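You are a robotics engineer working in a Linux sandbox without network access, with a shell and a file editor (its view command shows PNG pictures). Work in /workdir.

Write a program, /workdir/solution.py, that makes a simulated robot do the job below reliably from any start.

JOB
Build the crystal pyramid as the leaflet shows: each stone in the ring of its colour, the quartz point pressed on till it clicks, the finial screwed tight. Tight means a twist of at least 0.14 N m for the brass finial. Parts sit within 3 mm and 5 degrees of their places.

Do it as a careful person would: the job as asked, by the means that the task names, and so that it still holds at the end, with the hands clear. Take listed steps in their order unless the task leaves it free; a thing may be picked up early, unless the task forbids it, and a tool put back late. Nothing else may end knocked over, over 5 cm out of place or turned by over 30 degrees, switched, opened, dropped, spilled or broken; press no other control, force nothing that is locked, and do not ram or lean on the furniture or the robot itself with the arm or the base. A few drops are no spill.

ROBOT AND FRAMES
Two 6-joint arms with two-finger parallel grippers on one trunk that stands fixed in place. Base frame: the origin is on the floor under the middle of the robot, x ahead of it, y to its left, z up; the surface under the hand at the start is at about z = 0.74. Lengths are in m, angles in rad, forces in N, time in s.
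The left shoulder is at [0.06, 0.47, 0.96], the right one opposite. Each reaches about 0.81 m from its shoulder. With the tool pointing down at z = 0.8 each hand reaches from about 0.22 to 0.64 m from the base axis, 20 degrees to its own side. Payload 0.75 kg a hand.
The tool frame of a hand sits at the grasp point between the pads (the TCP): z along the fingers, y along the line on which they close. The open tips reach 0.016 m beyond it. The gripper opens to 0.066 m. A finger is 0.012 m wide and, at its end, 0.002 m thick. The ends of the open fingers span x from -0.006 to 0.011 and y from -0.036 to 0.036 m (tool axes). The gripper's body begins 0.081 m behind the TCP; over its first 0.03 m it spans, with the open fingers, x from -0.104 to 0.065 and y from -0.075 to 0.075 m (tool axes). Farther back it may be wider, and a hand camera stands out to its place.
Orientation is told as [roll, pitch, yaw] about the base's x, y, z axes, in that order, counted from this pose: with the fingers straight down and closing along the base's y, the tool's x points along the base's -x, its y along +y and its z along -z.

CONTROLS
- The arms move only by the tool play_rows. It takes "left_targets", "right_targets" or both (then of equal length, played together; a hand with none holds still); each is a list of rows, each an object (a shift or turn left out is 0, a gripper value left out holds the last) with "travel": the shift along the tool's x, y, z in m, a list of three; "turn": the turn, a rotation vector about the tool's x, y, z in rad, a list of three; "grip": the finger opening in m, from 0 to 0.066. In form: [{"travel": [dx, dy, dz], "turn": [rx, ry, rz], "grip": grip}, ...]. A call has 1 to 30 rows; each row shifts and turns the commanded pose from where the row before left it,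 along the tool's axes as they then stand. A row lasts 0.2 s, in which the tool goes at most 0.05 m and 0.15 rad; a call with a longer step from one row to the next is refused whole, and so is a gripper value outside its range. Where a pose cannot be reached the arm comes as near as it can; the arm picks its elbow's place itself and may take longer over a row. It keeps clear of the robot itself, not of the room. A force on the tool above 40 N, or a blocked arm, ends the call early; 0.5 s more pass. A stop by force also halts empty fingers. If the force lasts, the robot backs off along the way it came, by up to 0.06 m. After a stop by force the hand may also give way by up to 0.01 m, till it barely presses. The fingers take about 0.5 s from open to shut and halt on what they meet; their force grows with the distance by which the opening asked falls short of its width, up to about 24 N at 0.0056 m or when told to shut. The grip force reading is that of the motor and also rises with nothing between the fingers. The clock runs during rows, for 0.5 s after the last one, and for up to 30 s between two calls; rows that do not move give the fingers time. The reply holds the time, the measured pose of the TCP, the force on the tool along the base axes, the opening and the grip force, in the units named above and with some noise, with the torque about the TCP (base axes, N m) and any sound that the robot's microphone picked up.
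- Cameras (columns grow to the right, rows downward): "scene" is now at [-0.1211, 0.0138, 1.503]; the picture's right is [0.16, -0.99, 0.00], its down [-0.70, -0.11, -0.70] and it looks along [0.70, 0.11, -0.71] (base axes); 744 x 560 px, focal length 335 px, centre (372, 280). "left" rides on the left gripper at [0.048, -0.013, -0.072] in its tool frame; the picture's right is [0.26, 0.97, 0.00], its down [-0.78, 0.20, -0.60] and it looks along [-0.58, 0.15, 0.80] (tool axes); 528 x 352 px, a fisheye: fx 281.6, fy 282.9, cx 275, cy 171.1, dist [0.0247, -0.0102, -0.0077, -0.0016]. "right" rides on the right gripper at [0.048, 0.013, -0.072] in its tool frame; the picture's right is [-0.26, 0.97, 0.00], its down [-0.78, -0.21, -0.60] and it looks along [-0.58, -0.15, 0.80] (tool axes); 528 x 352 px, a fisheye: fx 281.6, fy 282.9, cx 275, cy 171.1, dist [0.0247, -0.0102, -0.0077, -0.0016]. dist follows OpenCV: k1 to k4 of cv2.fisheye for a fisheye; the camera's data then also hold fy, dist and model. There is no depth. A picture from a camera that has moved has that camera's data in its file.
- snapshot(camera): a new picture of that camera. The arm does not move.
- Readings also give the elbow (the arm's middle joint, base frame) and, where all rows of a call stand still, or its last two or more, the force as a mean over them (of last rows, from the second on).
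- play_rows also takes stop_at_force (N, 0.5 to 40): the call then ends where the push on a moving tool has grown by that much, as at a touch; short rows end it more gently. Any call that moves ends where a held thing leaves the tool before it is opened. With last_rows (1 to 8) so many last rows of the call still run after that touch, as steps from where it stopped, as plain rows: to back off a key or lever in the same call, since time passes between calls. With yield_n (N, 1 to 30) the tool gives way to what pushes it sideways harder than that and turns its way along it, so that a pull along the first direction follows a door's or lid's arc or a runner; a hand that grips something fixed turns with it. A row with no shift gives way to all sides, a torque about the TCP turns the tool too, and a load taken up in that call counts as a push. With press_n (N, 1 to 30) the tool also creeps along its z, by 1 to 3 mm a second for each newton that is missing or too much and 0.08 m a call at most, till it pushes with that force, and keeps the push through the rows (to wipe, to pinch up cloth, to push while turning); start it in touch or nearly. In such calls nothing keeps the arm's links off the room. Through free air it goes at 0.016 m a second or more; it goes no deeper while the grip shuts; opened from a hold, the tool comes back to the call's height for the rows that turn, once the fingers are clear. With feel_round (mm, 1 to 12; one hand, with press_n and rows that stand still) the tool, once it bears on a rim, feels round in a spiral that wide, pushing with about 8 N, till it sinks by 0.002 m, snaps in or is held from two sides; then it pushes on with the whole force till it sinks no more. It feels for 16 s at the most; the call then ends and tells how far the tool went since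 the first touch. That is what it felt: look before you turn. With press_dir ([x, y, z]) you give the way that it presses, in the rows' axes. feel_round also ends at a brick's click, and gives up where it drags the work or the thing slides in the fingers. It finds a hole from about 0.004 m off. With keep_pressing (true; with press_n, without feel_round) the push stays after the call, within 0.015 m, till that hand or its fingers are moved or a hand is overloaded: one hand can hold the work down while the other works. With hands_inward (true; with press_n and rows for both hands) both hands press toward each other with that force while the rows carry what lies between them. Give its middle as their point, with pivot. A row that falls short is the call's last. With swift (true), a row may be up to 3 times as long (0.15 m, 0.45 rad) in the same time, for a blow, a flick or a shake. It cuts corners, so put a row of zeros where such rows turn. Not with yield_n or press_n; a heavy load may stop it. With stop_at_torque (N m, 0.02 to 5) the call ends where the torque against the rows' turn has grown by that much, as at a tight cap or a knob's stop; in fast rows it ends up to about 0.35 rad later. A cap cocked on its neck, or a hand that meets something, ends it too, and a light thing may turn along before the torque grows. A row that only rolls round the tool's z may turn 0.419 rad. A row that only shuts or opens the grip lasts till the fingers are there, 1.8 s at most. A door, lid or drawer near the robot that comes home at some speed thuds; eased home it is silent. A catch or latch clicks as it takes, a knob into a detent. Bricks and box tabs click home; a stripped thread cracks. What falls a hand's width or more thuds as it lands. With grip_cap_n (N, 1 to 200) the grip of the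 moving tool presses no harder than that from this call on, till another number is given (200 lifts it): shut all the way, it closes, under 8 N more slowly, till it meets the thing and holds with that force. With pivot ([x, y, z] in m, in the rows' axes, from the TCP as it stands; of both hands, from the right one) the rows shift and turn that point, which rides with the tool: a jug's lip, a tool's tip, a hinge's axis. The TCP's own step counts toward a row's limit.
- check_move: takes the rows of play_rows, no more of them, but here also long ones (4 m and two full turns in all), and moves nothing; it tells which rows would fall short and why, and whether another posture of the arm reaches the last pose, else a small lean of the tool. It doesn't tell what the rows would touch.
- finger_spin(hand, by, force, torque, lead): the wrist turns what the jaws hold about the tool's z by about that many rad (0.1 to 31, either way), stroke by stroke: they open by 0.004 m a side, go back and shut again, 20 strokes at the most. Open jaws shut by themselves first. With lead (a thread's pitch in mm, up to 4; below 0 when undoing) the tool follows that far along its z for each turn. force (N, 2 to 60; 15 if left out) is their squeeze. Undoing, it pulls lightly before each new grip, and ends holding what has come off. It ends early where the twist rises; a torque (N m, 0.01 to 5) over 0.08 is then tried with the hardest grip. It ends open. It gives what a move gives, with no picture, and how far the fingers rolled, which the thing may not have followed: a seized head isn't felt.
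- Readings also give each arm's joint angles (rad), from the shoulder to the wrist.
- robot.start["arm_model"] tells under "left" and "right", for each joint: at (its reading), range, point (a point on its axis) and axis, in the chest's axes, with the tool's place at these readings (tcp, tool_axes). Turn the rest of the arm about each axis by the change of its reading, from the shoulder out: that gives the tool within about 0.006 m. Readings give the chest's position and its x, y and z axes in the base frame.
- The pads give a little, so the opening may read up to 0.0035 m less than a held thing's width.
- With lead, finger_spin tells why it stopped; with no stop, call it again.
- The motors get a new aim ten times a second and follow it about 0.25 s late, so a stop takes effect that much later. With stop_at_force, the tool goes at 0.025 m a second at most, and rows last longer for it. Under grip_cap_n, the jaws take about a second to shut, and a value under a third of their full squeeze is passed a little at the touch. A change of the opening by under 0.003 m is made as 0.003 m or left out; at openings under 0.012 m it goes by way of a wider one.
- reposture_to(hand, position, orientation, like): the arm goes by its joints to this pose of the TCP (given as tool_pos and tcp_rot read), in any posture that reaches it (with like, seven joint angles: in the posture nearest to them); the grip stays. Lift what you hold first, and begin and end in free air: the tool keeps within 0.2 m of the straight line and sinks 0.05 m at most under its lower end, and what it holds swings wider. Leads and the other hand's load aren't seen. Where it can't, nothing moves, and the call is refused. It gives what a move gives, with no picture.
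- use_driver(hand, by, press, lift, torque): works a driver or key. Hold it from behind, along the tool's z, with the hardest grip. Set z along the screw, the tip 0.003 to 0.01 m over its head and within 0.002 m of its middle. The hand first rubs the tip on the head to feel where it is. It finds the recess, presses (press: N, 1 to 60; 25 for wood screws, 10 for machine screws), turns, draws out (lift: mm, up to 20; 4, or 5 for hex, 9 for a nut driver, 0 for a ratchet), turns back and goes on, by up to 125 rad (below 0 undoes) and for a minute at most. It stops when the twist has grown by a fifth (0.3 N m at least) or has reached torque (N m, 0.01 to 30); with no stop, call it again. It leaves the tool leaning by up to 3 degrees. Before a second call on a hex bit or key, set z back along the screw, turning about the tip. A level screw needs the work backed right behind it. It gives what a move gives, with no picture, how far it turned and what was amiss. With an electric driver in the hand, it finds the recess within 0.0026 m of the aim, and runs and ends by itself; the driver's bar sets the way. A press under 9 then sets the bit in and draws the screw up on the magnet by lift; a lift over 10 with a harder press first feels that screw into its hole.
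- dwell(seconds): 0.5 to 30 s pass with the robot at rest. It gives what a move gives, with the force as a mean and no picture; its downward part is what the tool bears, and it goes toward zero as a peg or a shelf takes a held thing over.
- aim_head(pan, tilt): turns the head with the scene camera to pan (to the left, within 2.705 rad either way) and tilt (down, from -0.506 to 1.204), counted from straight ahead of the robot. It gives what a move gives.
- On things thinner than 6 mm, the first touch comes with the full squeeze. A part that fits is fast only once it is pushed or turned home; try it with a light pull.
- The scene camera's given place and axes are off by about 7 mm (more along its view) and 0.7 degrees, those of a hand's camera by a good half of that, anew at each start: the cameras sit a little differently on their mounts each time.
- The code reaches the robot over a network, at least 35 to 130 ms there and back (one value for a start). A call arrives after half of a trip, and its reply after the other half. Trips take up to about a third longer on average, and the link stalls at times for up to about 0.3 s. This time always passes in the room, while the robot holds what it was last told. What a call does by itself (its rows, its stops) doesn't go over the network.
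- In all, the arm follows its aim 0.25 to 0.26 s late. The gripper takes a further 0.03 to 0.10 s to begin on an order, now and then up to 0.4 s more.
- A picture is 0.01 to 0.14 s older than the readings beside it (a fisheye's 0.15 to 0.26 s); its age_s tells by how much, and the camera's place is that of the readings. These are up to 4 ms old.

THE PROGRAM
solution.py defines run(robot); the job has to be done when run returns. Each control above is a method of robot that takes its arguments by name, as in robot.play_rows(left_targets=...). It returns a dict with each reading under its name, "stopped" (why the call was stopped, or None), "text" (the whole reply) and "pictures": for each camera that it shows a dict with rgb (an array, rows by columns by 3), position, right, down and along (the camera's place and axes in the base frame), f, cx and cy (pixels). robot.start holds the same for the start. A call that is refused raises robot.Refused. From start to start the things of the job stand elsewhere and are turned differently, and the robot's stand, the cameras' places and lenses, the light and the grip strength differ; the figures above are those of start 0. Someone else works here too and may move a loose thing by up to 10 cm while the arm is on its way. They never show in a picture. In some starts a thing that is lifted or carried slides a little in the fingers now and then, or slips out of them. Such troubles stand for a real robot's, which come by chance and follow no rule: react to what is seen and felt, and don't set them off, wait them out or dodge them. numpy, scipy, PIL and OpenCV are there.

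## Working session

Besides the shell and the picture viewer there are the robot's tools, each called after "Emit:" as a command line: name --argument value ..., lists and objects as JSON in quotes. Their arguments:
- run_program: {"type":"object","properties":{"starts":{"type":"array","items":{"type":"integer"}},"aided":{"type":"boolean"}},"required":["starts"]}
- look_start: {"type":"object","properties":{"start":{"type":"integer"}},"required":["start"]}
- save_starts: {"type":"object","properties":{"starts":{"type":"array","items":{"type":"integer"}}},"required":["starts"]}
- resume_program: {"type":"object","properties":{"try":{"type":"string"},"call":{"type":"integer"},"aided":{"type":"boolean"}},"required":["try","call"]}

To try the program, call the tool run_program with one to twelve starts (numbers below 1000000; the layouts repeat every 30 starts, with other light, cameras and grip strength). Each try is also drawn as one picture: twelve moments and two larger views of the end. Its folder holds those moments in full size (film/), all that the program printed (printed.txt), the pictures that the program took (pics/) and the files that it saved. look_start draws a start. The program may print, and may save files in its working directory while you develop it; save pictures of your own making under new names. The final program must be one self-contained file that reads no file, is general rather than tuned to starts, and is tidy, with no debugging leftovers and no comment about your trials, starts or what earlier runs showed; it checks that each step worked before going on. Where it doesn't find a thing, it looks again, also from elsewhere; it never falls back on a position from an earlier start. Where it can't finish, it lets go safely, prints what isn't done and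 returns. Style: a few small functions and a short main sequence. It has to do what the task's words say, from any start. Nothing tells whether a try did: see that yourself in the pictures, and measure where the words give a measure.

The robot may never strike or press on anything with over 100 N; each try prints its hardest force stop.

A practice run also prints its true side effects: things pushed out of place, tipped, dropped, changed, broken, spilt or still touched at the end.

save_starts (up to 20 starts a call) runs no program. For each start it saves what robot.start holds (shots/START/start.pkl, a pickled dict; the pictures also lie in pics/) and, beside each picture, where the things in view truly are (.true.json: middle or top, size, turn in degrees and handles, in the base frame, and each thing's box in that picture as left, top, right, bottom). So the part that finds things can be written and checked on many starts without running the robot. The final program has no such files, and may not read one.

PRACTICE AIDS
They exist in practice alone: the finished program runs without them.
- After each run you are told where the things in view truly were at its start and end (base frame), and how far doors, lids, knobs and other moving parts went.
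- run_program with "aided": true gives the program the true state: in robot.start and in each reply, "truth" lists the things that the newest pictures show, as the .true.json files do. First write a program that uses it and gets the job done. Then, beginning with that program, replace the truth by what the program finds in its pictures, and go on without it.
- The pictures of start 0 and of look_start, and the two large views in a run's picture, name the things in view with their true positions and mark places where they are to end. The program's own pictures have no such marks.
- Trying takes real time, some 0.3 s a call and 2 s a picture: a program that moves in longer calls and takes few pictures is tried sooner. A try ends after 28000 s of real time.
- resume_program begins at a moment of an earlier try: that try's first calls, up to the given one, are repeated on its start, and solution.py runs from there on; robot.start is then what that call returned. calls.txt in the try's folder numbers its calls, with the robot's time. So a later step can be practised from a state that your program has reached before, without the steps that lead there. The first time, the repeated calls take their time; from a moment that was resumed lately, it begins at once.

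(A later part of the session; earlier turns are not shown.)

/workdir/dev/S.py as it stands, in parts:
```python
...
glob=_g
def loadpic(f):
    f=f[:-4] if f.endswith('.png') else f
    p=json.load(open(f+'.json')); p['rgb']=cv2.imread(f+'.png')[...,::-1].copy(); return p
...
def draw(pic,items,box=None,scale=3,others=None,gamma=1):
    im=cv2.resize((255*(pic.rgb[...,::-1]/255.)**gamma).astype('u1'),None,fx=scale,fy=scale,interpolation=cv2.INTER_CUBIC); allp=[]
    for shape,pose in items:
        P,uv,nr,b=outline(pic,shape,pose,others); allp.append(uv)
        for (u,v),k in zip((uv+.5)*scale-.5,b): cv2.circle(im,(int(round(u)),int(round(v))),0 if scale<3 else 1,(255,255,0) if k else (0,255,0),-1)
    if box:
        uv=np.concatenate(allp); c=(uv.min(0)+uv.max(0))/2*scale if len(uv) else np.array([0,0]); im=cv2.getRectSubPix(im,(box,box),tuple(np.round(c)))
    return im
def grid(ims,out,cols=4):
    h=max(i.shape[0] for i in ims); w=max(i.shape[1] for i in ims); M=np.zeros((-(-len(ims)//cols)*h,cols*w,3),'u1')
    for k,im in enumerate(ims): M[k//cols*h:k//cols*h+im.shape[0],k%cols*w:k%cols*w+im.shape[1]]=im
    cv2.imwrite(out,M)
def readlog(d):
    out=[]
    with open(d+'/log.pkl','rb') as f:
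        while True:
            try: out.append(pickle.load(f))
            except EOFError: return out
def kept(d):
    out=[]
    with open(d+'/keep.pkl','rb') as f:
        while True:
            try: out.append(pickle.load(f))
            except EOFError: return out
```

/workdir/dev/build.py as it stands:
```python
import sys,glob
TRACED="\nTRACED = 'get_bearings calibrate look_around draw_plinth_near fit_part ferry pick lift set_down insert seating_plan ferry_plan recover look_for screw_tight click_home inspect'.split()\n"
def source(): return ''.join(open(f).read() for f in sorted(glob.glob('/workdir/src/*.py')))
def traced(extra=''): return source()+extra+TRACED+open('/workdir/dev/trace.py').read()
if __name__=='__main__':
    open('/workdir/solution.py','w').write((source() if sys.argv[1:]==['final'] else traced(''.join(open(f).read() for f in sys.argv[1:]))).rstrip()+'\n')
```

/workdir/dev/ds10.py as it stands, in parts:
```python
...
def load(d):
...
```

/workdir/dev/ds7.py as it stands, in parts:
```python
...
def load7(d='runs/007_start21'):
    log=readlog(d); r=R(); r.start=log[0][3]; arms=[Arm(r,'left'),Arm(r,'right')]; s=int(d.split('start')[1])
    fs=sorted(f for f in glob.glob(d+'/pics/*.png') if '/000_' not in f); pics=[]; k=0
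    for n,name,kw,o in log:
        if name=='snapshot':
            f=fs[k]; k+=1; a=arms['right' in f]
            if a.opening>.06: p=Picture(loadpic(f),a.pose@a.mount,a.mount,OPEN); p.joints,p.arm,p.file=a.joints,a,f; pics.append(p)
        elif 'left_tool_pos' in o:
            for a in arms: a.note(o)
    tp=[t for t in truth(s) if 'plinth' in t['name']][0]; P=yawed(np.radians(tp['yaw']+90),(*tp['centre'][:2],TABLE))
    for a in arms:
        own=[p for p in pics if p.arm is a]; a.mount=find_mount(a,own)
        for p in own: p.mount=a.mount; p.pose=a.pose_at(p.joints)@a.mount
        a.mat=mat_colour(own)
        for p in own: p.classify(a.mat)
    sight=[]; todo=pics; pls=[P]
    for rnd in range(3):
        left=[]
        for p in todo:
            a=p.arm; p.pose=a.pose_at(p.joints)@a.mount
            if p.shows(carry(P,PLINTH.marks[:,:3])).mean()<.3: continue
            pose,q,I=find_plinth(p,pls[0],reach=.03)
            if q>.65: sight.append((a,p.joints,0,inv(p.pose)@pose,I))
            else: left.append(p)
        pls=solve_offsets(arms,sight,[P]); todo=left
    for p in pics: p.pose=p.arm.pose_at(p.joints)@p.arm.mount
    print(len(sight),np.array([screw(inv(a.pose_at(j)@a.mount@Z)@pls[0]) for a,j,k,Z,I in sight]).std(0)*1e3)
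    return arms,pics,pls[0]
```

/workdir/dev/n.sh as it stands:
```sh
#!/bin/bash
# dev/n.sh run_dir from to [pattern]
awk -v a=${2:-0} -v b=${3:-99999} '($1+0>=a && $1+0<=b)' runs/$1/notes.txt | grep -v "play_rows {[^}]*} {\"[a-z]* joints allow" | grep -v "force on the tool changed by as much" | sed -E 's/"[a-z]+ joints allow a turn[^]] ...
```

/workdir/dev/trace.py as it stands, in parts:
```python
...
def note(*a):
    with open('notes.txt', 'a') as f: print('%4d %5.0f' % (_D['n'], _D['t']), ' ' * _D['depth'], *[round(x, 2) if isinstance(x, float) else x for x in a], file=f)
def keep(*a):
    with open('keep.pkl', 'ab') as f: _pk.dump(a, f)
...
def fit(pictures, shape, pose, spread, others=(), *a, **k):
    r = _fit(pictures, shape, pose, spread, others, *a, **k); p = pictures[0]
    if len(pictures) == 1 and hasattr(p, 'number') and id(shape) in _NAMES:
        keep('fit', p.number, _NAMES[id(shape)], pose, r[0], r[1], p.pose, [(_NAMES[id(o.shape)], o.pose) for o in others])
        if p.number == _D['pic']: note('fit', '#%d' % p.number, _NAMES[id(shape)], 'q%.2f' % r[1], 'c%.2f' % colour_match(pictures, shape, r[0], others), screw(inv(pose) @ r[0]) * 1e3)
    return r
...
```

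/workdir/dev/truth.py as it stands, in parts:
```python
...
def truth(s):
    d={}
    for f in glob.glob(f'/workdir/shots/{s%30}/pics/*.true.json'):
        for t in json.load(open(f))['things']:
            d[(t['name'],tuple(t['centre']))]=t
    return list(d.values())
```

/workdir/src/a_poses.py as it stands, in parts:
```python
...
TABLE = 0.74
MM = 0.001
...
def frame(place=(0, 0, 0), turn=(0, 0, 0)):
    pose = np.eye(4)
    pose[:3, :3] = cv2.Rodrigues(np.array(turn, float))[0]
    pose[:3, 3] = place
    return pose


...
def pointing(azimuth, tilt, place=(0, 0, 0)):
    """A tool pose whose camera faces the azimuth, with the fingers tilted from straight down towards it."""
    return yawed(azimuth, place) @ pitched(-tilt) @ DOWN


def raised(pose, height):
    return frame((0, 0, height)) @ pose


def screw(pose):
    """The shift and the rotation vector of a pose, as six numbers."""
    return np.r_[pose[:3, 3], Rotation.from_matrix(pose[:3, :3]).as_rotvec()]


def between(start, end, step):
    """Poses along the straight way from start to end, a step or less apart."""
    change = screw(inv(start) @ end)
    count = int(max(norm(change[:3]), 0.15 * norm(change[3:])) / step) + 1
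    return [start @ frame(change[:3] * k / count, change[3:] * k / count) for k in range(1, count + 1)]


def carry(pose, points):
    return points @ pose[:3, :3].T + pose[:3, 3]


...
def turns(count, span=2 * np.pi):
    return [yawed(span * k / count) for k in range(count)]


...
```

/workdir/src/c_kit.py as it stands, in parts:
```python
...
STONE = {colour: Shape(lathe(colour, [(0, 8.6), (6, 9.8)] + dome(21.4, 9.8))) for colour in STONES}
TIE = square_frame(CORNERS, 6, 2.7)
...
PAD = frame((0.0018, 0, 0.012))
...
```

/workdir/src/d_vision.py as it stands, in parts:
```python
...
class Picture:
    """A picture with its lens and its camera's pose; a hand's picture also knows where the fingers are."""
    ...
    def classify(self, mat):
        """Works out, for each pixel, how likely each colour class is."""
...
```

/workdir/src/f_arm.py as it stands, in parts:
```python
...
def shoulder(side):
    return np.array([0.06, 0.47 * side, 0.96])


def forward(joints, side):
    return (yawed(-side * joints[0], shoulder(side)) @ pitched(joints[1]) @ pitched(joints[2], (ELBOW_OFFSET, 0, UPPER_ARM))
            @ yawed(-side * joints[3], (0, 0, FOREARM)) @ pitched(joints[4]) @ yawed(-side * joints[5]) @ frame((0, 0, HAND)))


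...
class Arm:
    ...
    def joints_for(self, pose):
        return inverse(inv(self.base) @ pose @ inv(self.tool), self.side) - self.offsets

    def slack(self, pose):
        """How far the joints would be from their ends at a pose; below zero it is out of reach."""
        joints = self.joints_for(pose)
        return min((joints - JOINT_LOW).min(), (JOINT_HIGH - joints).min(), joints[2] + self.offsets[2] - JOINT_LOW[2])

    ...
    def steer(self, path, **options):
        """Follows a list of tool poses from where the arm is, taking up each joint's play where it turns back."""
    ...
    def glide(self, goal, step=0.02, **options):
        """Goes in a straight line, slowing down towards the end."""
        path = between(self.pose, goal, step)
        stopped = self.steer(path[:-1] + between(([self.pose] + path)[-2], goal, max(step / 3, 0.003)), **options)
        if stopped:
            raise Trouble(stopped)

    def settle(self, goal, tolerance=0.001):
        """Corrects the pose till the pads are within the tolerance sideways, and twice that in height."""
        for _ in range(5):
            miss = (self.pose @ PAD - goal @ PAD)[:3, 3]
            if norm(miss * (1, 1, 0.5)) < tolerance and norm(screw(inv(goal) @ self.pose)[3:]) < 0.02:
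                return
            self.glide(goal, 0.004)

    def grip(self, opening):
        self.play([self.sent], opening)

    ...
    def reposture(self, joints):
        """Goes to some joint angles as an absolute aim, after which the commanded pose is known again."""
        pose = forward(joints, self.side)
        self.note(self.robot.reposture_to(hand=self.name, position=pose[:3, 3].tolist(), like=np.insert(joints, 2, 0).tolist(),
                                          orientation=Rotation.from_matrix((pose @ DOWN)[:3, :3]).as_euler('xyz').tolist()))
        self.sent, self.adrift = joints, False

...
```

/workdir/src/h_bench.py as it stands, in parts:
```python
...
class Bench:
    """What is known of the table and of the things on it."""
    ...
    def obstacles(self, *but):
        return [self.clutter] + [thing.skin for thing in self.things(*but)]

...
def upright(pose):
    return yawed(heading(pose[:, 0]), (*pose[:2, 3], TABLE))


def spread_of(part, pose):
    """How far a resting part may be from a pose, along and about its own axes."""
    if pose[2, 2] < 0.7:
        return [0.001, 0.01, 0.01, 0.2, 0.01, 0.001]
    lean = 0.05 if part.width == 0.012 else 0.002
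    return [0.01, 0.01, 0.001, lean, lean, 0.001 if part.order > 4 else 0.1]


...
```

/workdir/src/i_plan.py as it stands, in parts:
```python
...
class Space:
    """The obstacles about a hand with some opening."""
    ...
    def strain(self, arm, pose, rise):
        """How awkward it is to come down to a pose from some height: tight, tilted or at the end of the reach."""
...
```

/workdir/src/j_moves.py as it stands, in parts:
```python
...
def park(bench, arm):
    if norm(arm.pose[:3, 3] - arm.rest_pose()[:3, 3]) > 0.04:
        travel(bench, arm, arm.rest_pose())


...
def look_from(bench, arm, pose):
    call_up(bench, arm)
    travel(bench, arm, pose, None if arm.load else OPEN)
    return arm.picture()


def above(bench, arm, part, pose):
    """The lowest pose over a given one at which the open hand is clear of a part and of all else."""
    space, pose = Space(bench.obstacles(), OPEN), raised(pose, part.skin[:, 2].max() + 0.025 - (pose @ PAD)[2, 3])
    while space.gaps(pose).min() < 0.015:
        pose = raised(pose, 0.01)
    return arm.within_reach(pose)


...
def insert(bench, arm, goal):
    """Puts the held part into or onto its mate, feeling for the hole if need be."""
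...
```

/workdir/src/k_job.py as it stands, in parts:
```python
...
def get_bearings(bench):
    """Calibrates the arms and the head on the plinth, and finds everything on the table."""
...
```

```bash
cd /workdir; cat dev/S.py; python3 - <<'EOF'
import sys; sys.path.insert(0,'dev')
import pickle, numpy as np
np.set_printoptions(suppress=True,linewidth=200,precision=3)
def rl(d):
    out=[]
    with open(d+'/log.pkl','rb') as f:
        while True:
            try: out.append(pickle.load(f))
            except EOFError: return out
for n,name,kw,o in rl('runs/011_start37'):
    if 144<=n<=150: print(n,name,len(kw.get('left_targets',[])),o.get('left_tool_pos'),o.get('left_ft_force'),o.get('left_width'),o.get('stopped'))
L=rl('runs/011_start39')
for n,name,kw,o in L[-2:]: print(n,name,o['text'][:900])
EOF
ls runs/011_start39/film runs/011_start35/pics | head -20
```

```text
import glob as _g, pickle, json, sys, time
for _f in sorted(_g.glob('/workdir/src/*.py')): exec(compile(open(_f).read(),_f,'exec'))
np.set_printoptions(precision=2,suppress=True,linewidth=200)
glob=_g
def loadpic(f):
    f=f[:-4] if f.endswith('.png') else f
    p=json.load(open(f+'.json')); p['rgb']=cv2.imread(f+'.png')[...,::-1].copy(); return p
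def campose(p):
    T=np.eye(4); T[:3,:3]=Rotation.from_matrix(np.array([p['right'],p['down'],p['along']]).T).as_matrix(); T[:3,3]=p['position']; return T
def draw(pic,items,box=None,scale=3,others=None,gamma=1):
    im=cv2.resize((255*(pic.rgb[...,::-1]/255.)**gamma).astype('u1'),None,fx=scale,fy=scale,interpolation=cv2.INTER_CUBIC); allp=[]
    for shape,pose in items:
        P,uv,nr,b=outline(pic,shape,pose,others); allp.append(uv)
        for (u,v),k in zip((uv+.5)*scale-.5,b): cv2.circle(im,(int(round(u)),int(round(v))),0 if scale<3 else 1,(255,255,0) if k else (0,255,0),-1)
    if box:
        uv=np.concatenate(allp); c=(uv.min(0)+uv.max(0))/2*scale if len(uv) else np.array([0,0]); im=cv2.getRectSubPix(im,(box,box),tuple(np.round(c)))
    return im
def grid(ims,out,cols=4):
    h=max(i.shape[0] for i in ims); w=max(i.shape[1] for i in ims); M=np.zeros((-(-len(ims)//cols)*h,cols*w,3),'u1')
    for k,im in enumerate(ims): M[k//cols*h:k//cols*h+im.shape[0],k%cols*w:k%cols*w+im.shape[1]]=im
    cv2.imwrite(out,M)
def readlog(d):
    out=[]
    with open(d+'/log.pkl','rb') as f:
        while True:
            try: out.append(pickle.load(f))
            except EOFError: return out
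def kept(d):
    out=[]
    with open(d+'/keep.pkl','rb') as f:
        while True:
            try: out.append(pickle.load(f))
            except EOFError: return out
144 play_rows 1 [0.349, 0.3354, 0.7866] [1.1, 0.1, 1.3] 0.0657 None
145 play_rows 5 [0.3481, 0.3353, 0.765] [0.1, -0.3, 1.5] 0.0657 None
146 play_rows 3 [0.3468, 0.3357, 0.7577] [-3.1, 1.8, 8.3] 0.0653 None
147 play_rows 1 [0.3471, 0.3356, 0.7575] [-7.5, 4.7, 15.0] 0.0647 None
148 play_rows 1 [0.3475, 0.3357, 0.7576] [-9.8, 3.6, 21.3] 0.0644 None
149 play_rows 1 [0.3508, 0.3353, 0.7577] [1.4, -0.4, 1.5] 0.0512 stopped in row 1 (left hand): the force on the tool passed its limit at 40 N (the readings are from after the stop); the commanded pose is now the measured one
150 play_rows 7 [0.3498, 0.3362, 0.777] [0.5, -1.6, -2.5] 0.0518 None
19 play_rows t: 35.2
left_tool_pos: [0.2794, 0.4696, 1.0458]
left_tcp_rot: [0.0, 0.014, -0.002]
left_ft_force: [0.9, -0.1, -0.1]
left_torque: [-0.01, -0.01, -0.02]
left_width: 0.066
left_gripper_force: 0.1
left_joint angles: [0.0, -0.452, 0.0, 2.058, 0.0, 1.552, -0.002]
left_elbow: [-0.0171, 0.4701, 1.2559]
right_tool_pos: [0.2817, -0.4691, 1.0461]
right_tcp_rot: [0.004, 0.011, 0.004]
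right_ft_force: [2.9, 0.4, 0.9]
right_torque: [0.02, -0.09, -0.01]
right_width: 0.066
right_gripper_force: 0.1
right_joint angles: [0.002, -0.447, 0.0, 2.053, 0.003, 1.548, -0.003]
right_elbow: [-0.0161, -0.4699, 1.2561]
right joints allow a turn about the tool's z of: [2.967, -2.967]
chest position: [0.0001, -0.0, 0.96]
chest axes: [[1.0, 0.0, 0.0], [0.0, 1.0, 0.0], [0.0, 0.0, 1.0]]
head pan, tilt: [0.052, 0.902]
20 play_rows t: 40.5
left_tool_pos: [0.3161, 0.5713, 0.9961]
left_tcp_rot: [-0.154, -0.574, -1.44]
left_ft_force: [-1.7, -4.9, 2.8]
left_torque: [-0.08, 0.02, 0.02]
left_width: 0.066
left_gripper_force: 0.1
left_joint angles: [-0.66, 0.005, 0.0, 1.897, 0.398, 1.681, -2.192]
left_elbow: [0.108, 0.508, 1.2599]
right_tool_pos: [0.2807, -0.4695, 1.0457]
right_tcp_rot: [0.004, 0.012, 0.002]
right_ft_force: [0.3, -0.2, 1.1]
right_torque: [0.0, 0.08, 0.01]
right_width: 0.066
right_gripper_force: 0.0
right_joint angles: [0.0, -0.449, 0.0, 2.054, 0.003, 1.548, -0.003]
right_elbow: [-0.0161, -0.4699, 1.2561]
left joints allow a turn about the tool's z of: [0.873, -5.236]
the left forearm leant on something, up to 47 N
chest position: [-0.0004, -0.0006, 0.9599]
chest axes: [[1.0, 0.0, 0.0005], [0.0, 1.0, 0.0008], [-0.0005, -0.0008, 1.0]]
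head pan, tilt: [0.052, 0.902]
hardest press of base, trunk or arm so far:
runs/011_start35/pics:
000_left.json
000_left.png
000_right.json
000_right.png
000_scene.json
000_scene.png
004_scene.json
004_scene.png
007_right.json
007_right.png
009_right.json
009_right.png
012_right.json
012_right.png
015_right.json
015_right.png
017_right.json
017_right.png
020_right.json
```

View /workdir/runs/011_start39/film.png

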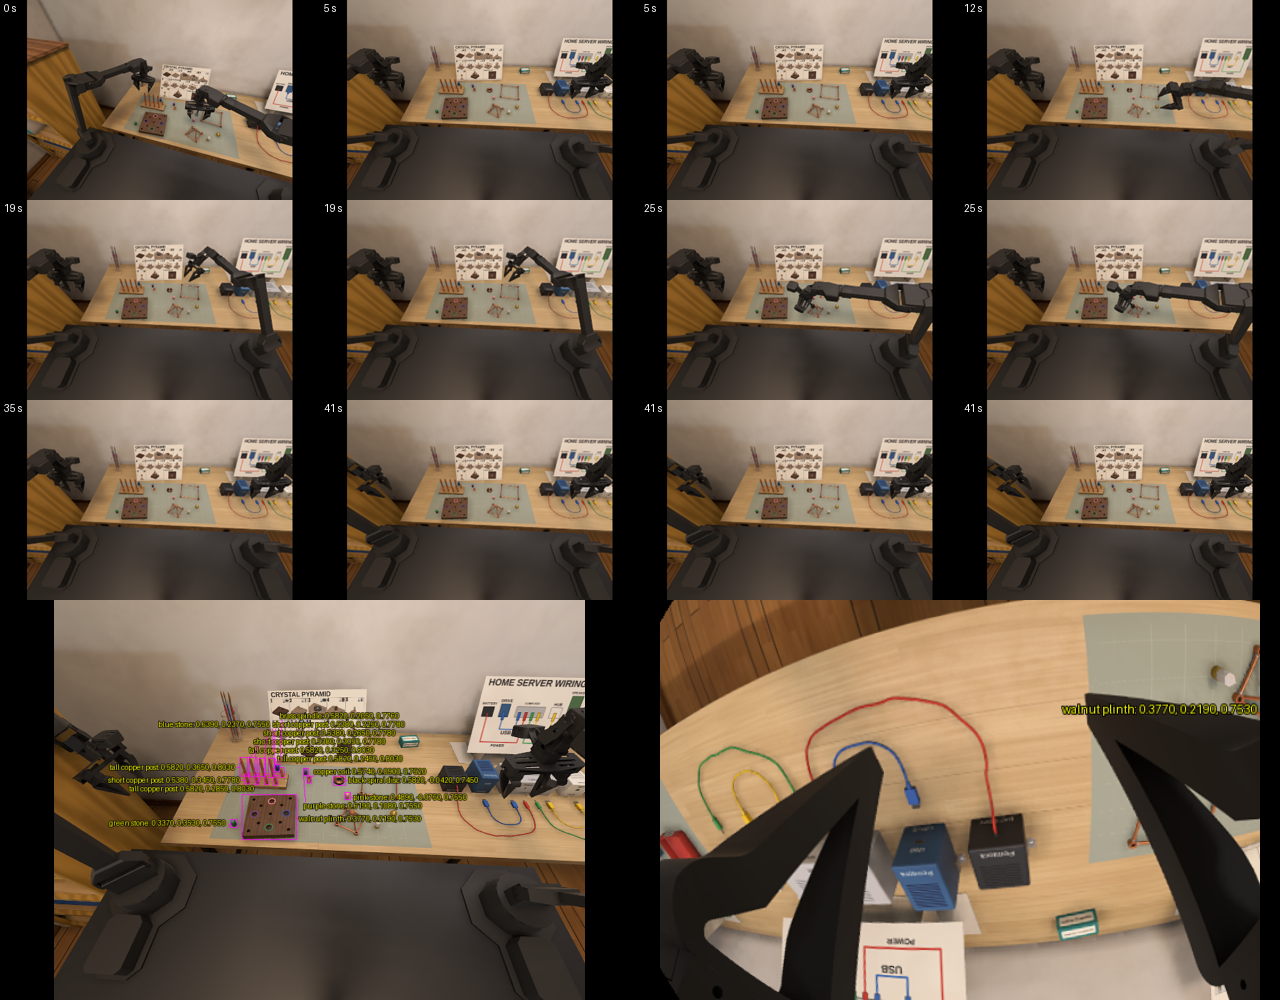

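```bash
cd /workdir; sed -i 's/others=None,gamma/others=(),gamma/' dev/S.py; cat dev/truth.py | head -30; python3 - <<'EOF'
import sys; sys.path.insert(0,'dev')
from truth import truth
import numpy as np
for s in range(30):
    try:
        t=truth(s)
    except Exception as e:
        print(s,e); continue
    if s==0: print(type(t), list(t)[:3] if not isinstance(t,dict) else list(t.items())[:3])
EOF
```

```text
import json,glob
def truth(s):
    d={}
    for f in glob.glob(f'/workdir/shots/{s%30}/pics/*.true.json'):
        for t in json.load(open(f))['things']:
            d[(t['name'],tuple(t['centre']))]=t
    return list(d.values())
<class 'list'> [{'name': 'walnut plinth', 'centre': [0.395, 0.044, 0.753], 'size': [0.184, 0.184, 0.026], 'yaw': -90.0, 'tilt': 0, 'foot_top_z': [0.74, 0.766], 'box': [63, -67, 228, 112]}, {'name': 'tall copper post', 'centre': [0.482, 0.365, 0.803], 'size': [0.012, 0.012, 0.113], 'yaw': -90.0, 'tilt': 0, 'foot_top_z': [0.746, 0.859], 'box': [338, 143, 359, 188]}, {'name': 'tall copper post', 'centre': [0.482, 0.325, 0.803], 'size': [0.012, 0.012, 0.113], 'yaw': -90.0, 'tilt': 0, 'foot_top_z': [0.746, 0.859], 'box': [313, 135, 330, 179]}]
```

```bash
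cd /workdir; cat > dev/pv.py <<'EOF'
"""pv.py run numbers... : draws traced fits on the hand pictures"""
import sys; sys.path.insert(0,'/workdir/dev')
from S import *
SH={k:v for k,v in globals().items() if isinstance(v,Shape)}; SH.update(STONE)
def pics_of(d):
    K=kept(d); files=sorted(f for f in glob.glob(d+'/pics/*.png') if 'scene' not in f and not f.split('/')[-1].startswith('000'))
    files.sort(key=lambda f:int(f.split('/')[-1].split('_')[0]))
    P={k[1]:k for k in K if k[0]=='pic'}; F={}
    for k in K:
        if k[0]=='fit': F.setdefault(k[1],[]).append(k)
    return files,P,F,K
def getpic(files,P,n,classify=True):
    _,num,call,side,pose,mount,opening,mat,joints=P[n]; p=Picture(loadpic(files[n-1]),pose,mount,opening); p.joints=joints; p.side=side
    if mat is not None and classify: p.classify(mat)
    return p
if __name__=='__main__':
    d='/workdir/runs/'+sys.argv[1]; files,P,F,K=pics_of(d); ims=[]; opts=dict(a.split('=') for a in sys.argv[2:] if '=' in a)
    sc=float(opts.get('s',1.5)); box=int(opts.get('box',0))
    for n in [int(a) for a in sys.argv[2:] if '=' not in a]:
        p=getpic(files,P,n,False); last={}
        for f in F.get(n,[]):
            if f[2] not in last or f[5]>last[f[2]][5]-0.02: last[f[2]]=f
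            p.pose=f[6]
        items=[(SH[k],f[4]) for k,f in last.items() if not(box and k=='PLINTH' and len(last)>1)]
        im=draw(p,[] if 'raw' in opts and not box else items,box or None,sc,gamma=float(opts.get('g',0.8))); cv2.putText(im,str(n),(5,18),0,0.6,(0,255,255),2); ims.append(im)
    grid(ims,'/tmp/v.png',int(opts.get('c',2)))
EOF
python3 dev/pv.py 011_start35 122 123 124 125 s=1.4
```

```text
(no output)
```

View /tmp/v.png

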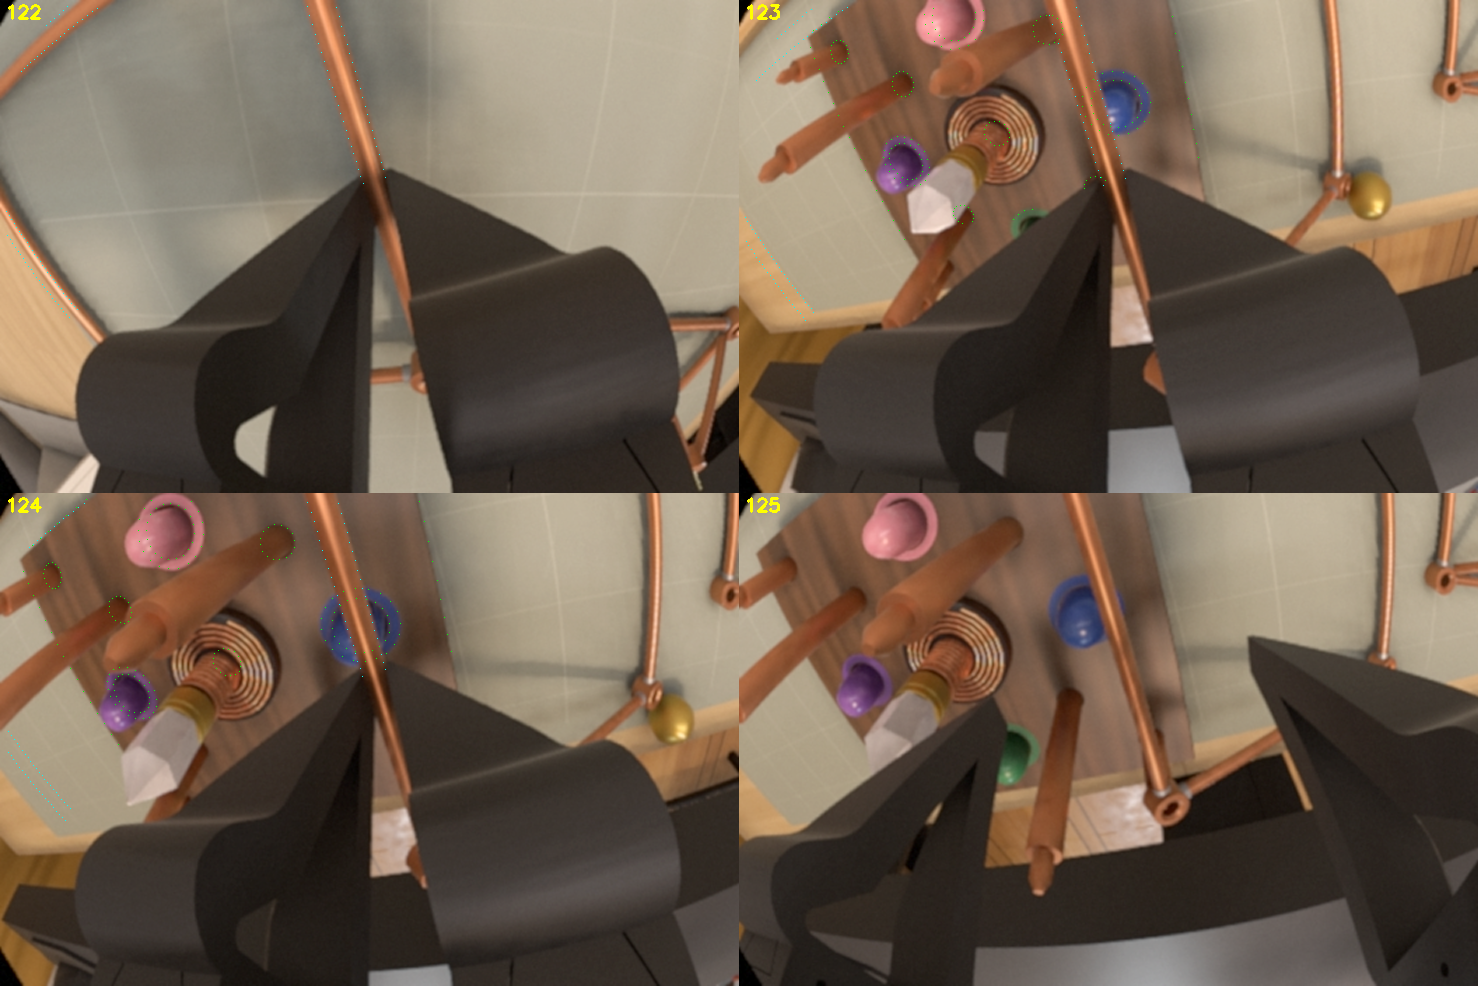

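```bash
cd /workdir; python3 dev/pv.py 011_start35 121 122 s=2 c=1; python3 - <<'EOF'
import sys; sys.path.insert(0,'dev')
from S import *
for n,name,kw,o in readlog('runs/011_start35'):
    if 669<=n<=692 and name!='snapshot': print(n,o['t'],name,len(kw.get('right_targets',[])),o.get('right_tool_pos'),o.get('right_tcp_rot'),o.get('right_ft_force'),o.get('right_torque'),o.get('right_width'),o.get('heard'))
EOF
```

```text
669 1189.8 play_rows 4 [0.4764, -0.288, 0.7586] [-0.014, 0.032, 1.84] [0.7, 0.8, 0.7] [-0.03, 0.1, 0.0] 0.0198 None
670 1190.8 play_rows 1 [0.4764, -0.2882, 0.7581] [-0.014, 0.032, 1.841] [0.2, 0.3, 5.7] [0.03, 0.14, 0.0] 0.0051 None
671 1192.5 play_rows 6 [0.4727, -0.2897, 0.7695] [0.003, 0.035, 1.84] [1.7, 1.7, -2.9] [-0.04, -0.05, 0.03] 0.0051 None
673 1195.4 play_rows 9 [0.4721, -0.2908, 0.8977] [0.011, 0.04, 1.829] [1.2, -0.6, -3.9] [0.06, -0.01, 0.0] 0.0051 None
674 1198.9 play_rows 15 [0.3349, 0.0373, 0.9037] [-0.043, 0.042, 3.124] [-1.8, -4.4, 5.4] [0.06, -0.1, 0.04] 0.0051 None
675 1200.3 play_rows 4 [0.3184, 0.043, 0.8914] [-0.016, 0.03, -3.133] [-2.3, -2.6, 1.6] [0.05, -0.08, 0.01] 0.0051 None
676 1202.0 play_rows 5 [0.3249, 0.0385, 0.8887] [-0.016, 0.026, 3.14] [-0.8, 0.2, -2.1] [0.07, 0.09, 0.01] 0.0051 None
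677 1203.3 play_rows 4 [0.3306, 0.0396, 0.8961] [-0.031, 0.037, 3.133] [1.2, 2.3, -3.0] [0.08, 0.05, -0.05] 0.0051 None
678 1204.4 play_rows 2 [0.3283, 0.0402, 0.9002] [-0.04, 0.044, 3.133] [4.5, 7.8, -1.9] [0.09, 0.02, -0.02] 0.0051 None
679 1206.0 play_rows 5 [0.3264, 0.0438, 0.8667] [-0.061, 0.054, 3.14] [0.1, 1.5, 2.9] [-0.09, 0.07, -0.01] 0.0051 None
681 1208.5 play_rows 8 [0.3255, 0.0411, 0.8347] [-0.019, 0.037, -3.142] [-3.5, -6.2, -0.8] [0.05, 0.02, 0.02] 0.0051 None
682 1209.5 play_rows 2 [0.328, 0.0408, 0.8381] [-0.019, 0.033, 3.136] [-0.8, -2.9, -1.3] [0.05, 0.06, 0.0] 0.0051 None
683 1210.4 play_rows 1 [0.3291, 0.0415, 0.8388] [-0.023, 0.038, 3.128] [1.2, 2.1, -1.3] [-0.03, 0.04, 0.06] 0.0051 None
684 1211.2 play_rows 1 [0.3288, 0.0422, 0.8388] [-0.024, 0.038, 3.133] [1.8, 2.9, -1.8] [-0.14, 0.06, 0.04] 0.0051 None
686 1212.7 play_rows 3 [0.3238, 0.0439, 0.835] [-0.023, 0.002, -3.131] [-3.1, -6.1, 0.2] [0.04, -0.21, -0.02] 0.0051 None
687 1213.7 play_rows 2 [0.3243, 0.0439, 0.8348] [-0.019, -0.002, -3.129] [-3.2, -6.4, 1.5] [0.06, -0.04, -0.04] 0.0051 None
688 1214.7 play_rows 2 [0.3251, 0.0443, 0.8331] [-0.012, -0.004, -3.131] [-3.4, -5.4, 0.7] [0.14, -0.12, -0.02] 0.0051 None
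689 1215.4 play_rows 1 [0.326, 0.0418, 0.8296] [-0.005, -0.003, -3.133] [2.7, 7.5, 1.5] [-0.08, -0.03, 0.03] 0.0051 None
690 1216.4 play_rows 2 [0.3265, 0.0412, 0.8293] [-0.003, -0.003, -3.136] [1.0, 1.1, -1.3] [0.04, 0.04, -0.03] 0.0051 None
691 1217.4 play_rows 7 [0.3292, 0.0384, 0.8239] [-0.003, -0.005, 3.14] [2.0, 4.6, 1.2] [-0.09, 0.12, 0.02] 0.0051 None
692 1218.4 play_rows 1 [0.329, 0.0385, 0.8239] [-0.005, -0.007, 3.141] [0.4, 0.8, 0.2] [-0.03, -0.06, 0.01] 0.019 None
```

View /tmp/v.png

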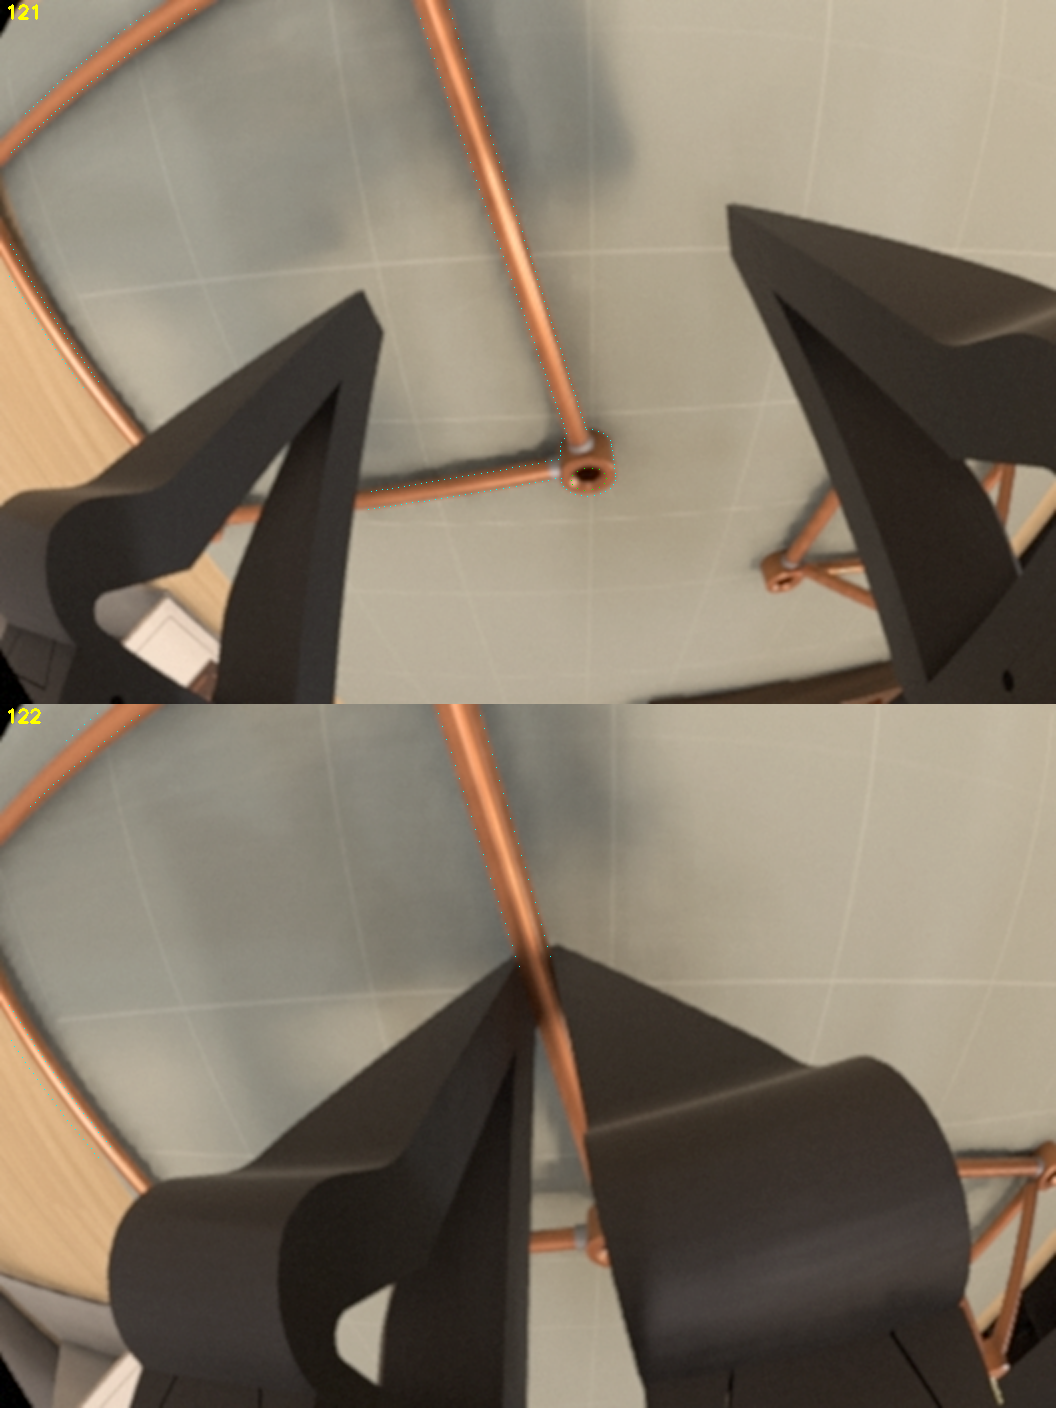

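```bash
cd /workdir
grep -l -i "tie frame" shots/*/pics/*.true.json | head -2; python3 - <<'EOF'
import sys; sys.path.insert(0,'dev')
from truth import truth
import numpy as np
seen=set()
for s in range(30):
    t=truth(s)
    for k in t:
        if k['name'] not in seen and k['name'] in('copper tie frame','pointed copper roof','brass finial','quartz point','black spiral disc','blue stone'): seen.add(k['name']); print(k)
    sp=[k['centre'][:2] for k in t if k['name']=='brass spindle']; pl=[k['centre'][:2] for k in t if k['name']=='walnut plinth']; tf=[k['centre'][:2] for k in t if k['name']=='copper tie frame']
    print(s,sp[:1],pl[:1],tf[:1],end=' | ')
EOF
cat > dev/x_tie.py <<'EOF'


def rows_for(arm, path):
    poses = [forward(j, arm.side) for j in [arm.sent, *path]]
    steps = [screw(inv(a) @ b) for a, b in zip(poses, poses[1:])]
    return [{'travel': s[:3].tolist(), 'turn': s[3:].tolist()} for s in steps]


def tips(arm):
    return carry(arm.pose, np.array([(x, s * arm.opening / 2, 0.0163) for x in (-0.003, 0.005) for s in (1, -1)]))[:, 2].min() - TABLE


def state(bench, arm, tag):
    o = bench.robot.snapshot(camera=arm.name)
    note(tag, [(t['centre'], t.get('tilt'), t['yaw']) for t in o.get('truth', []) if 'tie' in t['name']], 'tip', tips(arm) * 1e3, 'w', arm.opening * 1e3)


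def run(robot):
    bench = Bench(robot)
    get_bearings(bench)
    arm, tie = bench.arms[1], bench.parts[-3]
    d = np.array([1, 1, 0]) / 2 ** 0.5
    eye = np.array([72, 72, 7.5]) * MM
    grips = {'V': [pointing(a, 0, eye - 0.0013 * d) @ inv(PAD) for a in (-np.pi / 4, 3 * np.pi / 4)],
             'across': [pointing(-3 * np.pi / 4, 0.35, eye + 0.003 * d) @ inv(PAD), pointing(np.pi / 4, -0.35, eye + 0.003 * d) @ inv(PAD)],
             'Vroll': [frame(eye - 0.0013 * d, 0.2 * np.array([-1, 1, 0]) / 2 ** 0.5) @ pointing(a, 0) @ inv(PAD) for a in (-np.pi / 4, 3 * np.pi / 4)],
             'bar': [pointing(a, 0, (0, 0.072, 0.0075)) @ inv(PAD) for a in (0, np.pi)],
             'bar35': [pointing(a, 0.6, (0, 0.072, 0.0075)) @ inv(PAD) for a in (0, np.pi)]}
    for name, options in grips.items():
        try:
            space = Space(bench.obstacles(tie), 0.035)
            grasp = min((turn @ g for turn in turns(4) for g in options), key=lambda g: space.strain(arm, tie.pose @ g, 0.05) + 5 * norm((tie.pose @ g)[:2, 3] - shoulder(-1)[:2]))
            picture = look_from(bench, arm, above(bench, arm, tie, raised(tie.pose @ grasp, 0.0)))
            pose, q, _ = fit([picture], TIE, tie.pose, spread_of(tie, tie.pose), (), (20, 14, 10, 8, 6, 4, 3, 2, 2))
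            tie.pose = upright(pose)
            goal = tie.pose @ grasp
            note('GRIP', name, 'reach', norm(goal[:2, 3] - shoulder(-1)[:2]))
            arm.grip(0.034)
            arm.glide(raised(goal, 0.012), 0.006)
            arm.settle(raised(goal, 0.006))
            arm.steer(between(arm.pose, raised(goal, -0.015), 0.002), stop_at_force=6)
            note('touch', tips(arm) * 1e3, np.array(arm.reply['right_ft_force']))
            if arm.adrift:
                arm.reposture(arm.joints_for(raised(arm.pose, 0.002)))
            note('tips', tips(arm) * 1e3, np.array(arm.reply['right_ft_force']))
            arm.grip(0)
            start = arm.pose
            state(bench, arm, 'shut')
            arm.glide(raised(start, 0.06), 0.008)
            state(bench, arm, 'up')
            arm.note(robot.dwell(seconds=10))
            state(bench, arm, '10 s')
            arm.glide(frame((0, 0.02, 0)) @ raised(start, 0.06), 0.008)
            arm.glide(raised(start, 0.06), 0.008)
            arm.note(robot.dwell(seconds=25))
            state(bench, arm, '40 s')
            arm.glide(raised(start, 0.005), 0.008)
            arm.grip(0.034)
            arm.glide(raised(start, 0.04), 0.008)
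        except Trouble as e:
            note('T', e)
            arm.grip(0.04)
            arm.glide(raised(arm.pose, 0.05))
    park(bench, arm)
    arm = bench.arms[0]
    arm.offsets, arm.base, arm.tool = np.zeros(6), np.eye(4), np.eye(4)
    rs = np.random.RandomState(int(robot.start['left_tool_pos'][0] * 1e4))
    for k in range(110):
        goal = pointing(rs.uniform(-np.pi, np.pi), rs.choice([-0.5, 0, 0, 0.3, 0.5, 0.8]), (0.36, rs.uniform(0.05, 0.3), rs.choice([0.755, 0.775, 0.81, 0.85])))
        if arm.slack(goal) < 0.1 or arm.slack(frame((-0.2, 0, 0)) @ goal) < 0.05:
            continue
        end = arm.joints_for(goal)
        path = [arm.sent + (end - arm.sent) * s for s in np.linspace(0, 1, 7)[1:]] + [arm.joints_for(frame((-x, 0, 0)) @ goal) for x in np.arange(1, 22) * 0.01]
        try:
            o = robot.check_move(left_targets=rows_for(arm, path))
            keep('deck', goal, o['text'])
        except Exception as e:
            keep('deck', goal, repr(e))
EOF
python3 dev/build.py dev/x_tie.py
```

```text
{'name': 'black spiral disc', 'centre': [0.246, 0.113, 0.745], 'size': [0.05, 0.048, 0.01], 'yaw': 10.0, 'tilt': 0, 'foot_top_z': [0.74, 0.75], 'box': [195, -87, 241, -47]}
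{'name': 'blue stone', 'centre': [0.213, 0.204, 0.755], 'size': [0.02, 0.02, 0.031], 'yaw': -116.0, 'tilt': 0, 'foot_top_z': [0.74, 0.771], 'box': [287, -85, 305, -66]}
0 [[0.482, 0.205]] [[0.395, 0.044]] [] | 1 [[0.582, 0.155]] [[0.474, -0.032]] [] | 2 [[0.632, 0.255]] [[0.492, 0.095]] [] | 3 [[0.582, 0.155]] [[0.516, -0.015]] [] | 4 [[0.582, 0.155]] [[0.5, -0.02]] [] | 5 [[0.532, 0.205]] [[0.436, 0.034]] [] | 6 [[0.532, 0.205]] [[0.457, -0.006]] [] | 7 [[0.482, 0.205]] [[0.392, 0.057]] [] | 8 [[0.632, 0.255]] [[0.55, 0.08]] [] | 9 [[0.582, 0.205]] [[0.376, 0.219]] [] | 10 [[0.532, 0.155]] [[0.488, -0.023]] [] | 11 [[0.532, 0.155]] [[0.501, -0.003]] [] | 12 [[0.532, 0.255]] [[0.484, 0.067]] [] | 13 [[0.532, 0.205]] [[0.493, 0.02]] [] | 14 [[0.532, 0.305]] [[0.5, 0.163]] [] | 15 [[0.582, 0.205]] [[0.545, 0.014]] [] | 16 [[0.582, 0.155]] [[0.532, -0.034]] [] | 17 [[0.532, 0.155]] [[0.492, -0.021]] [] | 18 [[0.532, 0.155]] [[0.436, -0.049]] [] | 19 [[0.532, 0.205]] [[0.486, 0.03]] [] | 20 [[0.582, 0.205]] [[0.531, 0.012]] [] | 21 [[0.532, 0.205]] [[0.391, -0.065]] [] | 22 [[0.482, 0.205]] [[0.386, 0.011]] [] | 23 [[0.532, 0.205]] [[0.473, 0.026]] [] | 24 [[0.532, 0.305]] [[0.52, 0.101]] [] | 25 [[0.532, 0.205]] [[0.41, 0.039]] [] | 26 [[0.582, 0.255]] [[0.498, 0.09]] [] | 27 [[0.582, 0.155]] [[0.454, 0.005]] [] | 28 [[0.632, 0.155]] [[0.513, -0.081]] [] | 29 [[0.632, 0.305]] [[0.573, 0.108]] [] | 
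```

Emit:
run_program --starts '[35,36,30]' --aided true

```text
start 35: the program ran to its end; ended at 492 s after 249 calls; force stops 0; side effects: none; picture: runs/012_start35/film.png
truly, at the start (base frame, m): walnut plinth middle [0.436, 0.034, 0.753], turned 168.0 degrees; tall copper post middle [0.532, 0.365, 0.803], turned -90.0 degrees; tall copper post middle [0.532, 0.325, 0.803], turned -90.0 degrees; tall copper post middle [0.532, 0.285, 0.803], turned -90.0 degrees; tall copper post middle [0.532, 0.245, 0.803], turned -90.0 degrees; short copper post middle [0.488, 0.345, 0.778], turned -90.0 degrees; short copper post middle [0.488, 0.305, 0.778], turned -90.0 degrees; short copper post middle [0.488, 0.265, 0.778], turned -90.0 degrees; short copper post middle [0.488, 0.225, 0.778], turned -90.0 degrees; brass spindle middle [0.532, 0.205, 0.776], turned -90.0 degrees; black spiral disc middle [0.391, 0.267, 0.745], turned 8.0 degrees; copper coil middle [0.279, 0.057, 0.752], turned 142.0 degrees; purple stone middle [0.461, 0.489, 0.755], turned -96.0 degrees; green stone middle [0.595, 0.106, 0.755], turned 129.0 degrees; blue stone middle [0.364, 0.432, 0.755], turned -30.0 degrees; pink stone middle [0.324, 0.2, 0.755], turned 172.0 degrees
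truly, at the end (base frame, m): walnut plinth middle [0.436, 0.034, 0.753], turned 168.0 degrees; tall copper post middle [0.532, 0.365, 0.803], turned -90.0 degrees; tall copper post middle [0.532, 0.325, 0.803], turned -90.0 degrees; tall copper post middle [0.532, 0.285, 0.803], turned -90.0 degrees; tall copper post middle [0.532, 0.245, 0.803], turned -90.0 degrees; short copper post middle [0.488, 0.345, 0.778], turned -90.0 degrees; short copper post middle [0.488, 0.305, 0.778], turned -90.0 degrees; short copper post middle [0.488, 0.265, 0.778], turned -90.0 degrees; short copper post middle [0.488, 0.225, 0.778], turned -90.0 degrees; brass spindle middle [0.532, 0.205, 0.776], turned -90.0 degrees; black spiral disc middle [0.391, 0.267, 0.745], turned 8.0 degrees; copper coil middle [0.279, 0.057, 0.752], turned 142.0 degrees; purple stone middle [0.461, 0.489, 0.755], turned -96.0 degrees; green stone middle [0.595, 0.106, 0.755], turned 129.0 degrees; blue stone middle [0.364, 0.432, 0.755], turned -30.0 degrees; pink stone middle [0.324, 0.2, 0.755], turned 172.0 degrees

start 36: the program ran to its end; ended at 481 s after 257 calls; force stops 0; side effects: none; picture: runs/012_start36/film.png
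truly, at the start (base frame, m): walnut plinth middle [0.457, -0.006, 0.753], turned -84.0 degrees; tall copper post middle [0.532, 0.365, 0.803], turned -90.0 degrees; tall copper post middle [0.532, 0.325, 0.803], turned -90.0 degrees; tall copper post middle [0.532, 0.285, 0.803], turned -90.0 degrees; tall copper post middle [0.532, 0.245, 0.803], turned -90.0 degrees; short copper post middle [0.488, 0.345, 0.778], turned -90.0 degrees; short copper post middle [0.488, 0.305, 0.778], turned -90.0 degrees; short copper post middle [0.488, 0.265, 0.778], turned -90.0 degrees; short copper post middle [0.488, 0.225, 0.778], turned -90.0 degrees; brass spindle middle [0.532, 0.205, 0.776], turned -90.0 degrees; black spiral disc middle [0.298, 0.015, 0.745], turned -35.0 degrees; copper coil middle [0.598, -0.081, 0.752], turned -42.0 degrees; purple stone middle [0.685, 0.244, 0.755], turned -124.0 degrees; green stone middle [0.335, 0.27, 0.755], turned 18.0 degrees; blue stone middle [0.38, 0.216, 0.755], turned -54.0 degrees; pink stone middle [0.581, 0.299, 0.755], turned -104.0 degrees
truly, at the end (base frame, m): walnut plinth middle [0.457, -0.006, 0.753], turned -84.0 degrees; tall copper post middle [0.532, 0.365, 0.803], turned -90.0 degrees; tall copper post middle [0.532, 0.325, 0.803], turned -90.0 degrees; tall copper post middle [0.532, 0.285, 0.803], turned -90.0 degrees; tall copper post middle [0.532, 0.245, 0.803], turned -90.0 degrees; short copper post middle [0.488, 0.345, 0.778], turned -90.0 degrees; short copper post middle [0.488, 0.305, 0.778], turned -90.0 degrees; short copper post middle [0.488, 0.265, 0.778], turned -90.0 degrees; short copper post middle [0.488, 0.225, 0.778], turned -90.0 degrees; brass spindle middle [0.532,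 0.205, 0.776], turned -90.0 degrees; black spiral disc middle [0.298, 0.015, 0.745], turned -35.0 degrees; copper coil middle [0.598, -0.081, 0.752], turned -42.0 degrees; purple stone middle [0.685, 0.244, 0.755], turned -124.0 degrees; green stone middle [0.335, 0.27, 0.755], turned 18.0 degrees; blue stone middle [0.38, 0.216, 0.755], turned -54.0 degrees; pink stone middle [0.581, 0.299, 0.755], turned -104.0 degrees

start 30: the program ran to its end; ended at 434 s after 244 calls; force stops 0; side effects: none; picture: runs/012_start30/film.png
truly, at the start (base frame, m): walnut plinth middle [0.395, 0.044, 0.753], turned -90.0 degrees; tall copper post middle [0.482, 0.365, 0.803], turned -90.0 degrees; tall copper post middle [0.482, 0.325, 0.803], turned -90.0 degrees; tall copper post middle [0.482, 0.285, 0.803], turned -90.0 degrees; tall copper post middle [0.482, 0.245, 0.803], turned -90.0 degrees; short copper post middle [0.438, 0.345, 0.778], turned -90.0 degrees; short copper post middle [0.438, 0.305, 0.778], turned -90.0 degrees; short copper post middle [0.438, 0.265, 0.778], turned -90.0 degrees; short copper post middle [0.438, 0.225, 0.778], turned -90.0 degrees; brass spindle middle [0.482, 0.205, 0.776], turned -90.0 degrees; black spiral disc middle [0.246, 0.113, 0.745], turned 10.0 degrees; copper coil middle [0.522, 0.162, 0.752], turned 11.0 degrees; purple stone middle [0.698, 0.287, 0.755], turned 57.0 degrees; green stone middle [0.519, 0.069, 0.755], turned 62.0 degrees; blue stone middle [0.213, 0.204, 0.755], turned -116.0 degrees; pink stone middle [0.255, 0.377, 0.755], turned 172.0 degrees
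truly, at the end (base frame, m): walnut plinth middle [0.395, 0.044, 0.753], turned -90.0 degrees; tall copper post middle [0.482, 0.365, 0.803], turned -90.0 degrees; tall copper post middle [0.482, 0.325, 0.803], turned -90.0 degrees; tall copper post middle [0.482, 0.285, 0.803], turned -90.0 degrees; tall copper post middle [0.482, 0.245, 0.803], turned -90.0 degrees; short copper post middle [0.438, 0.345, 0.778], turned -90.0 degrees; short copper post middle [0.438, 0.305, 0.778], turned -90.0 degrees; short copper post middle [0.438, 0.265, 0.778], turned -90.0 degrees; short copper post middle [0.438, 0.225, 0.778], turned -90.0 degrees; brass spindle middle [0.482, 0.205, 0.776], turned -90.0 degrees; black spiral disc middle [0.246, 0.113, 0.745], turned 10.0 degrees; copper coil middle [0.522, 0.162, 0.752], turned 11.0 degrees; purple stone middle [0.698, 0.287, 0.755], turned 57.0 degrees; green stone middle [0.519, 0.069, 0.755], turned 62.0 degrees; blue stone middle [0.213, 0.204, 0.755], turned -116.0 degrees; pink stone middle [0.255, 0.377, 0.755], turned 172.0 degrees
```

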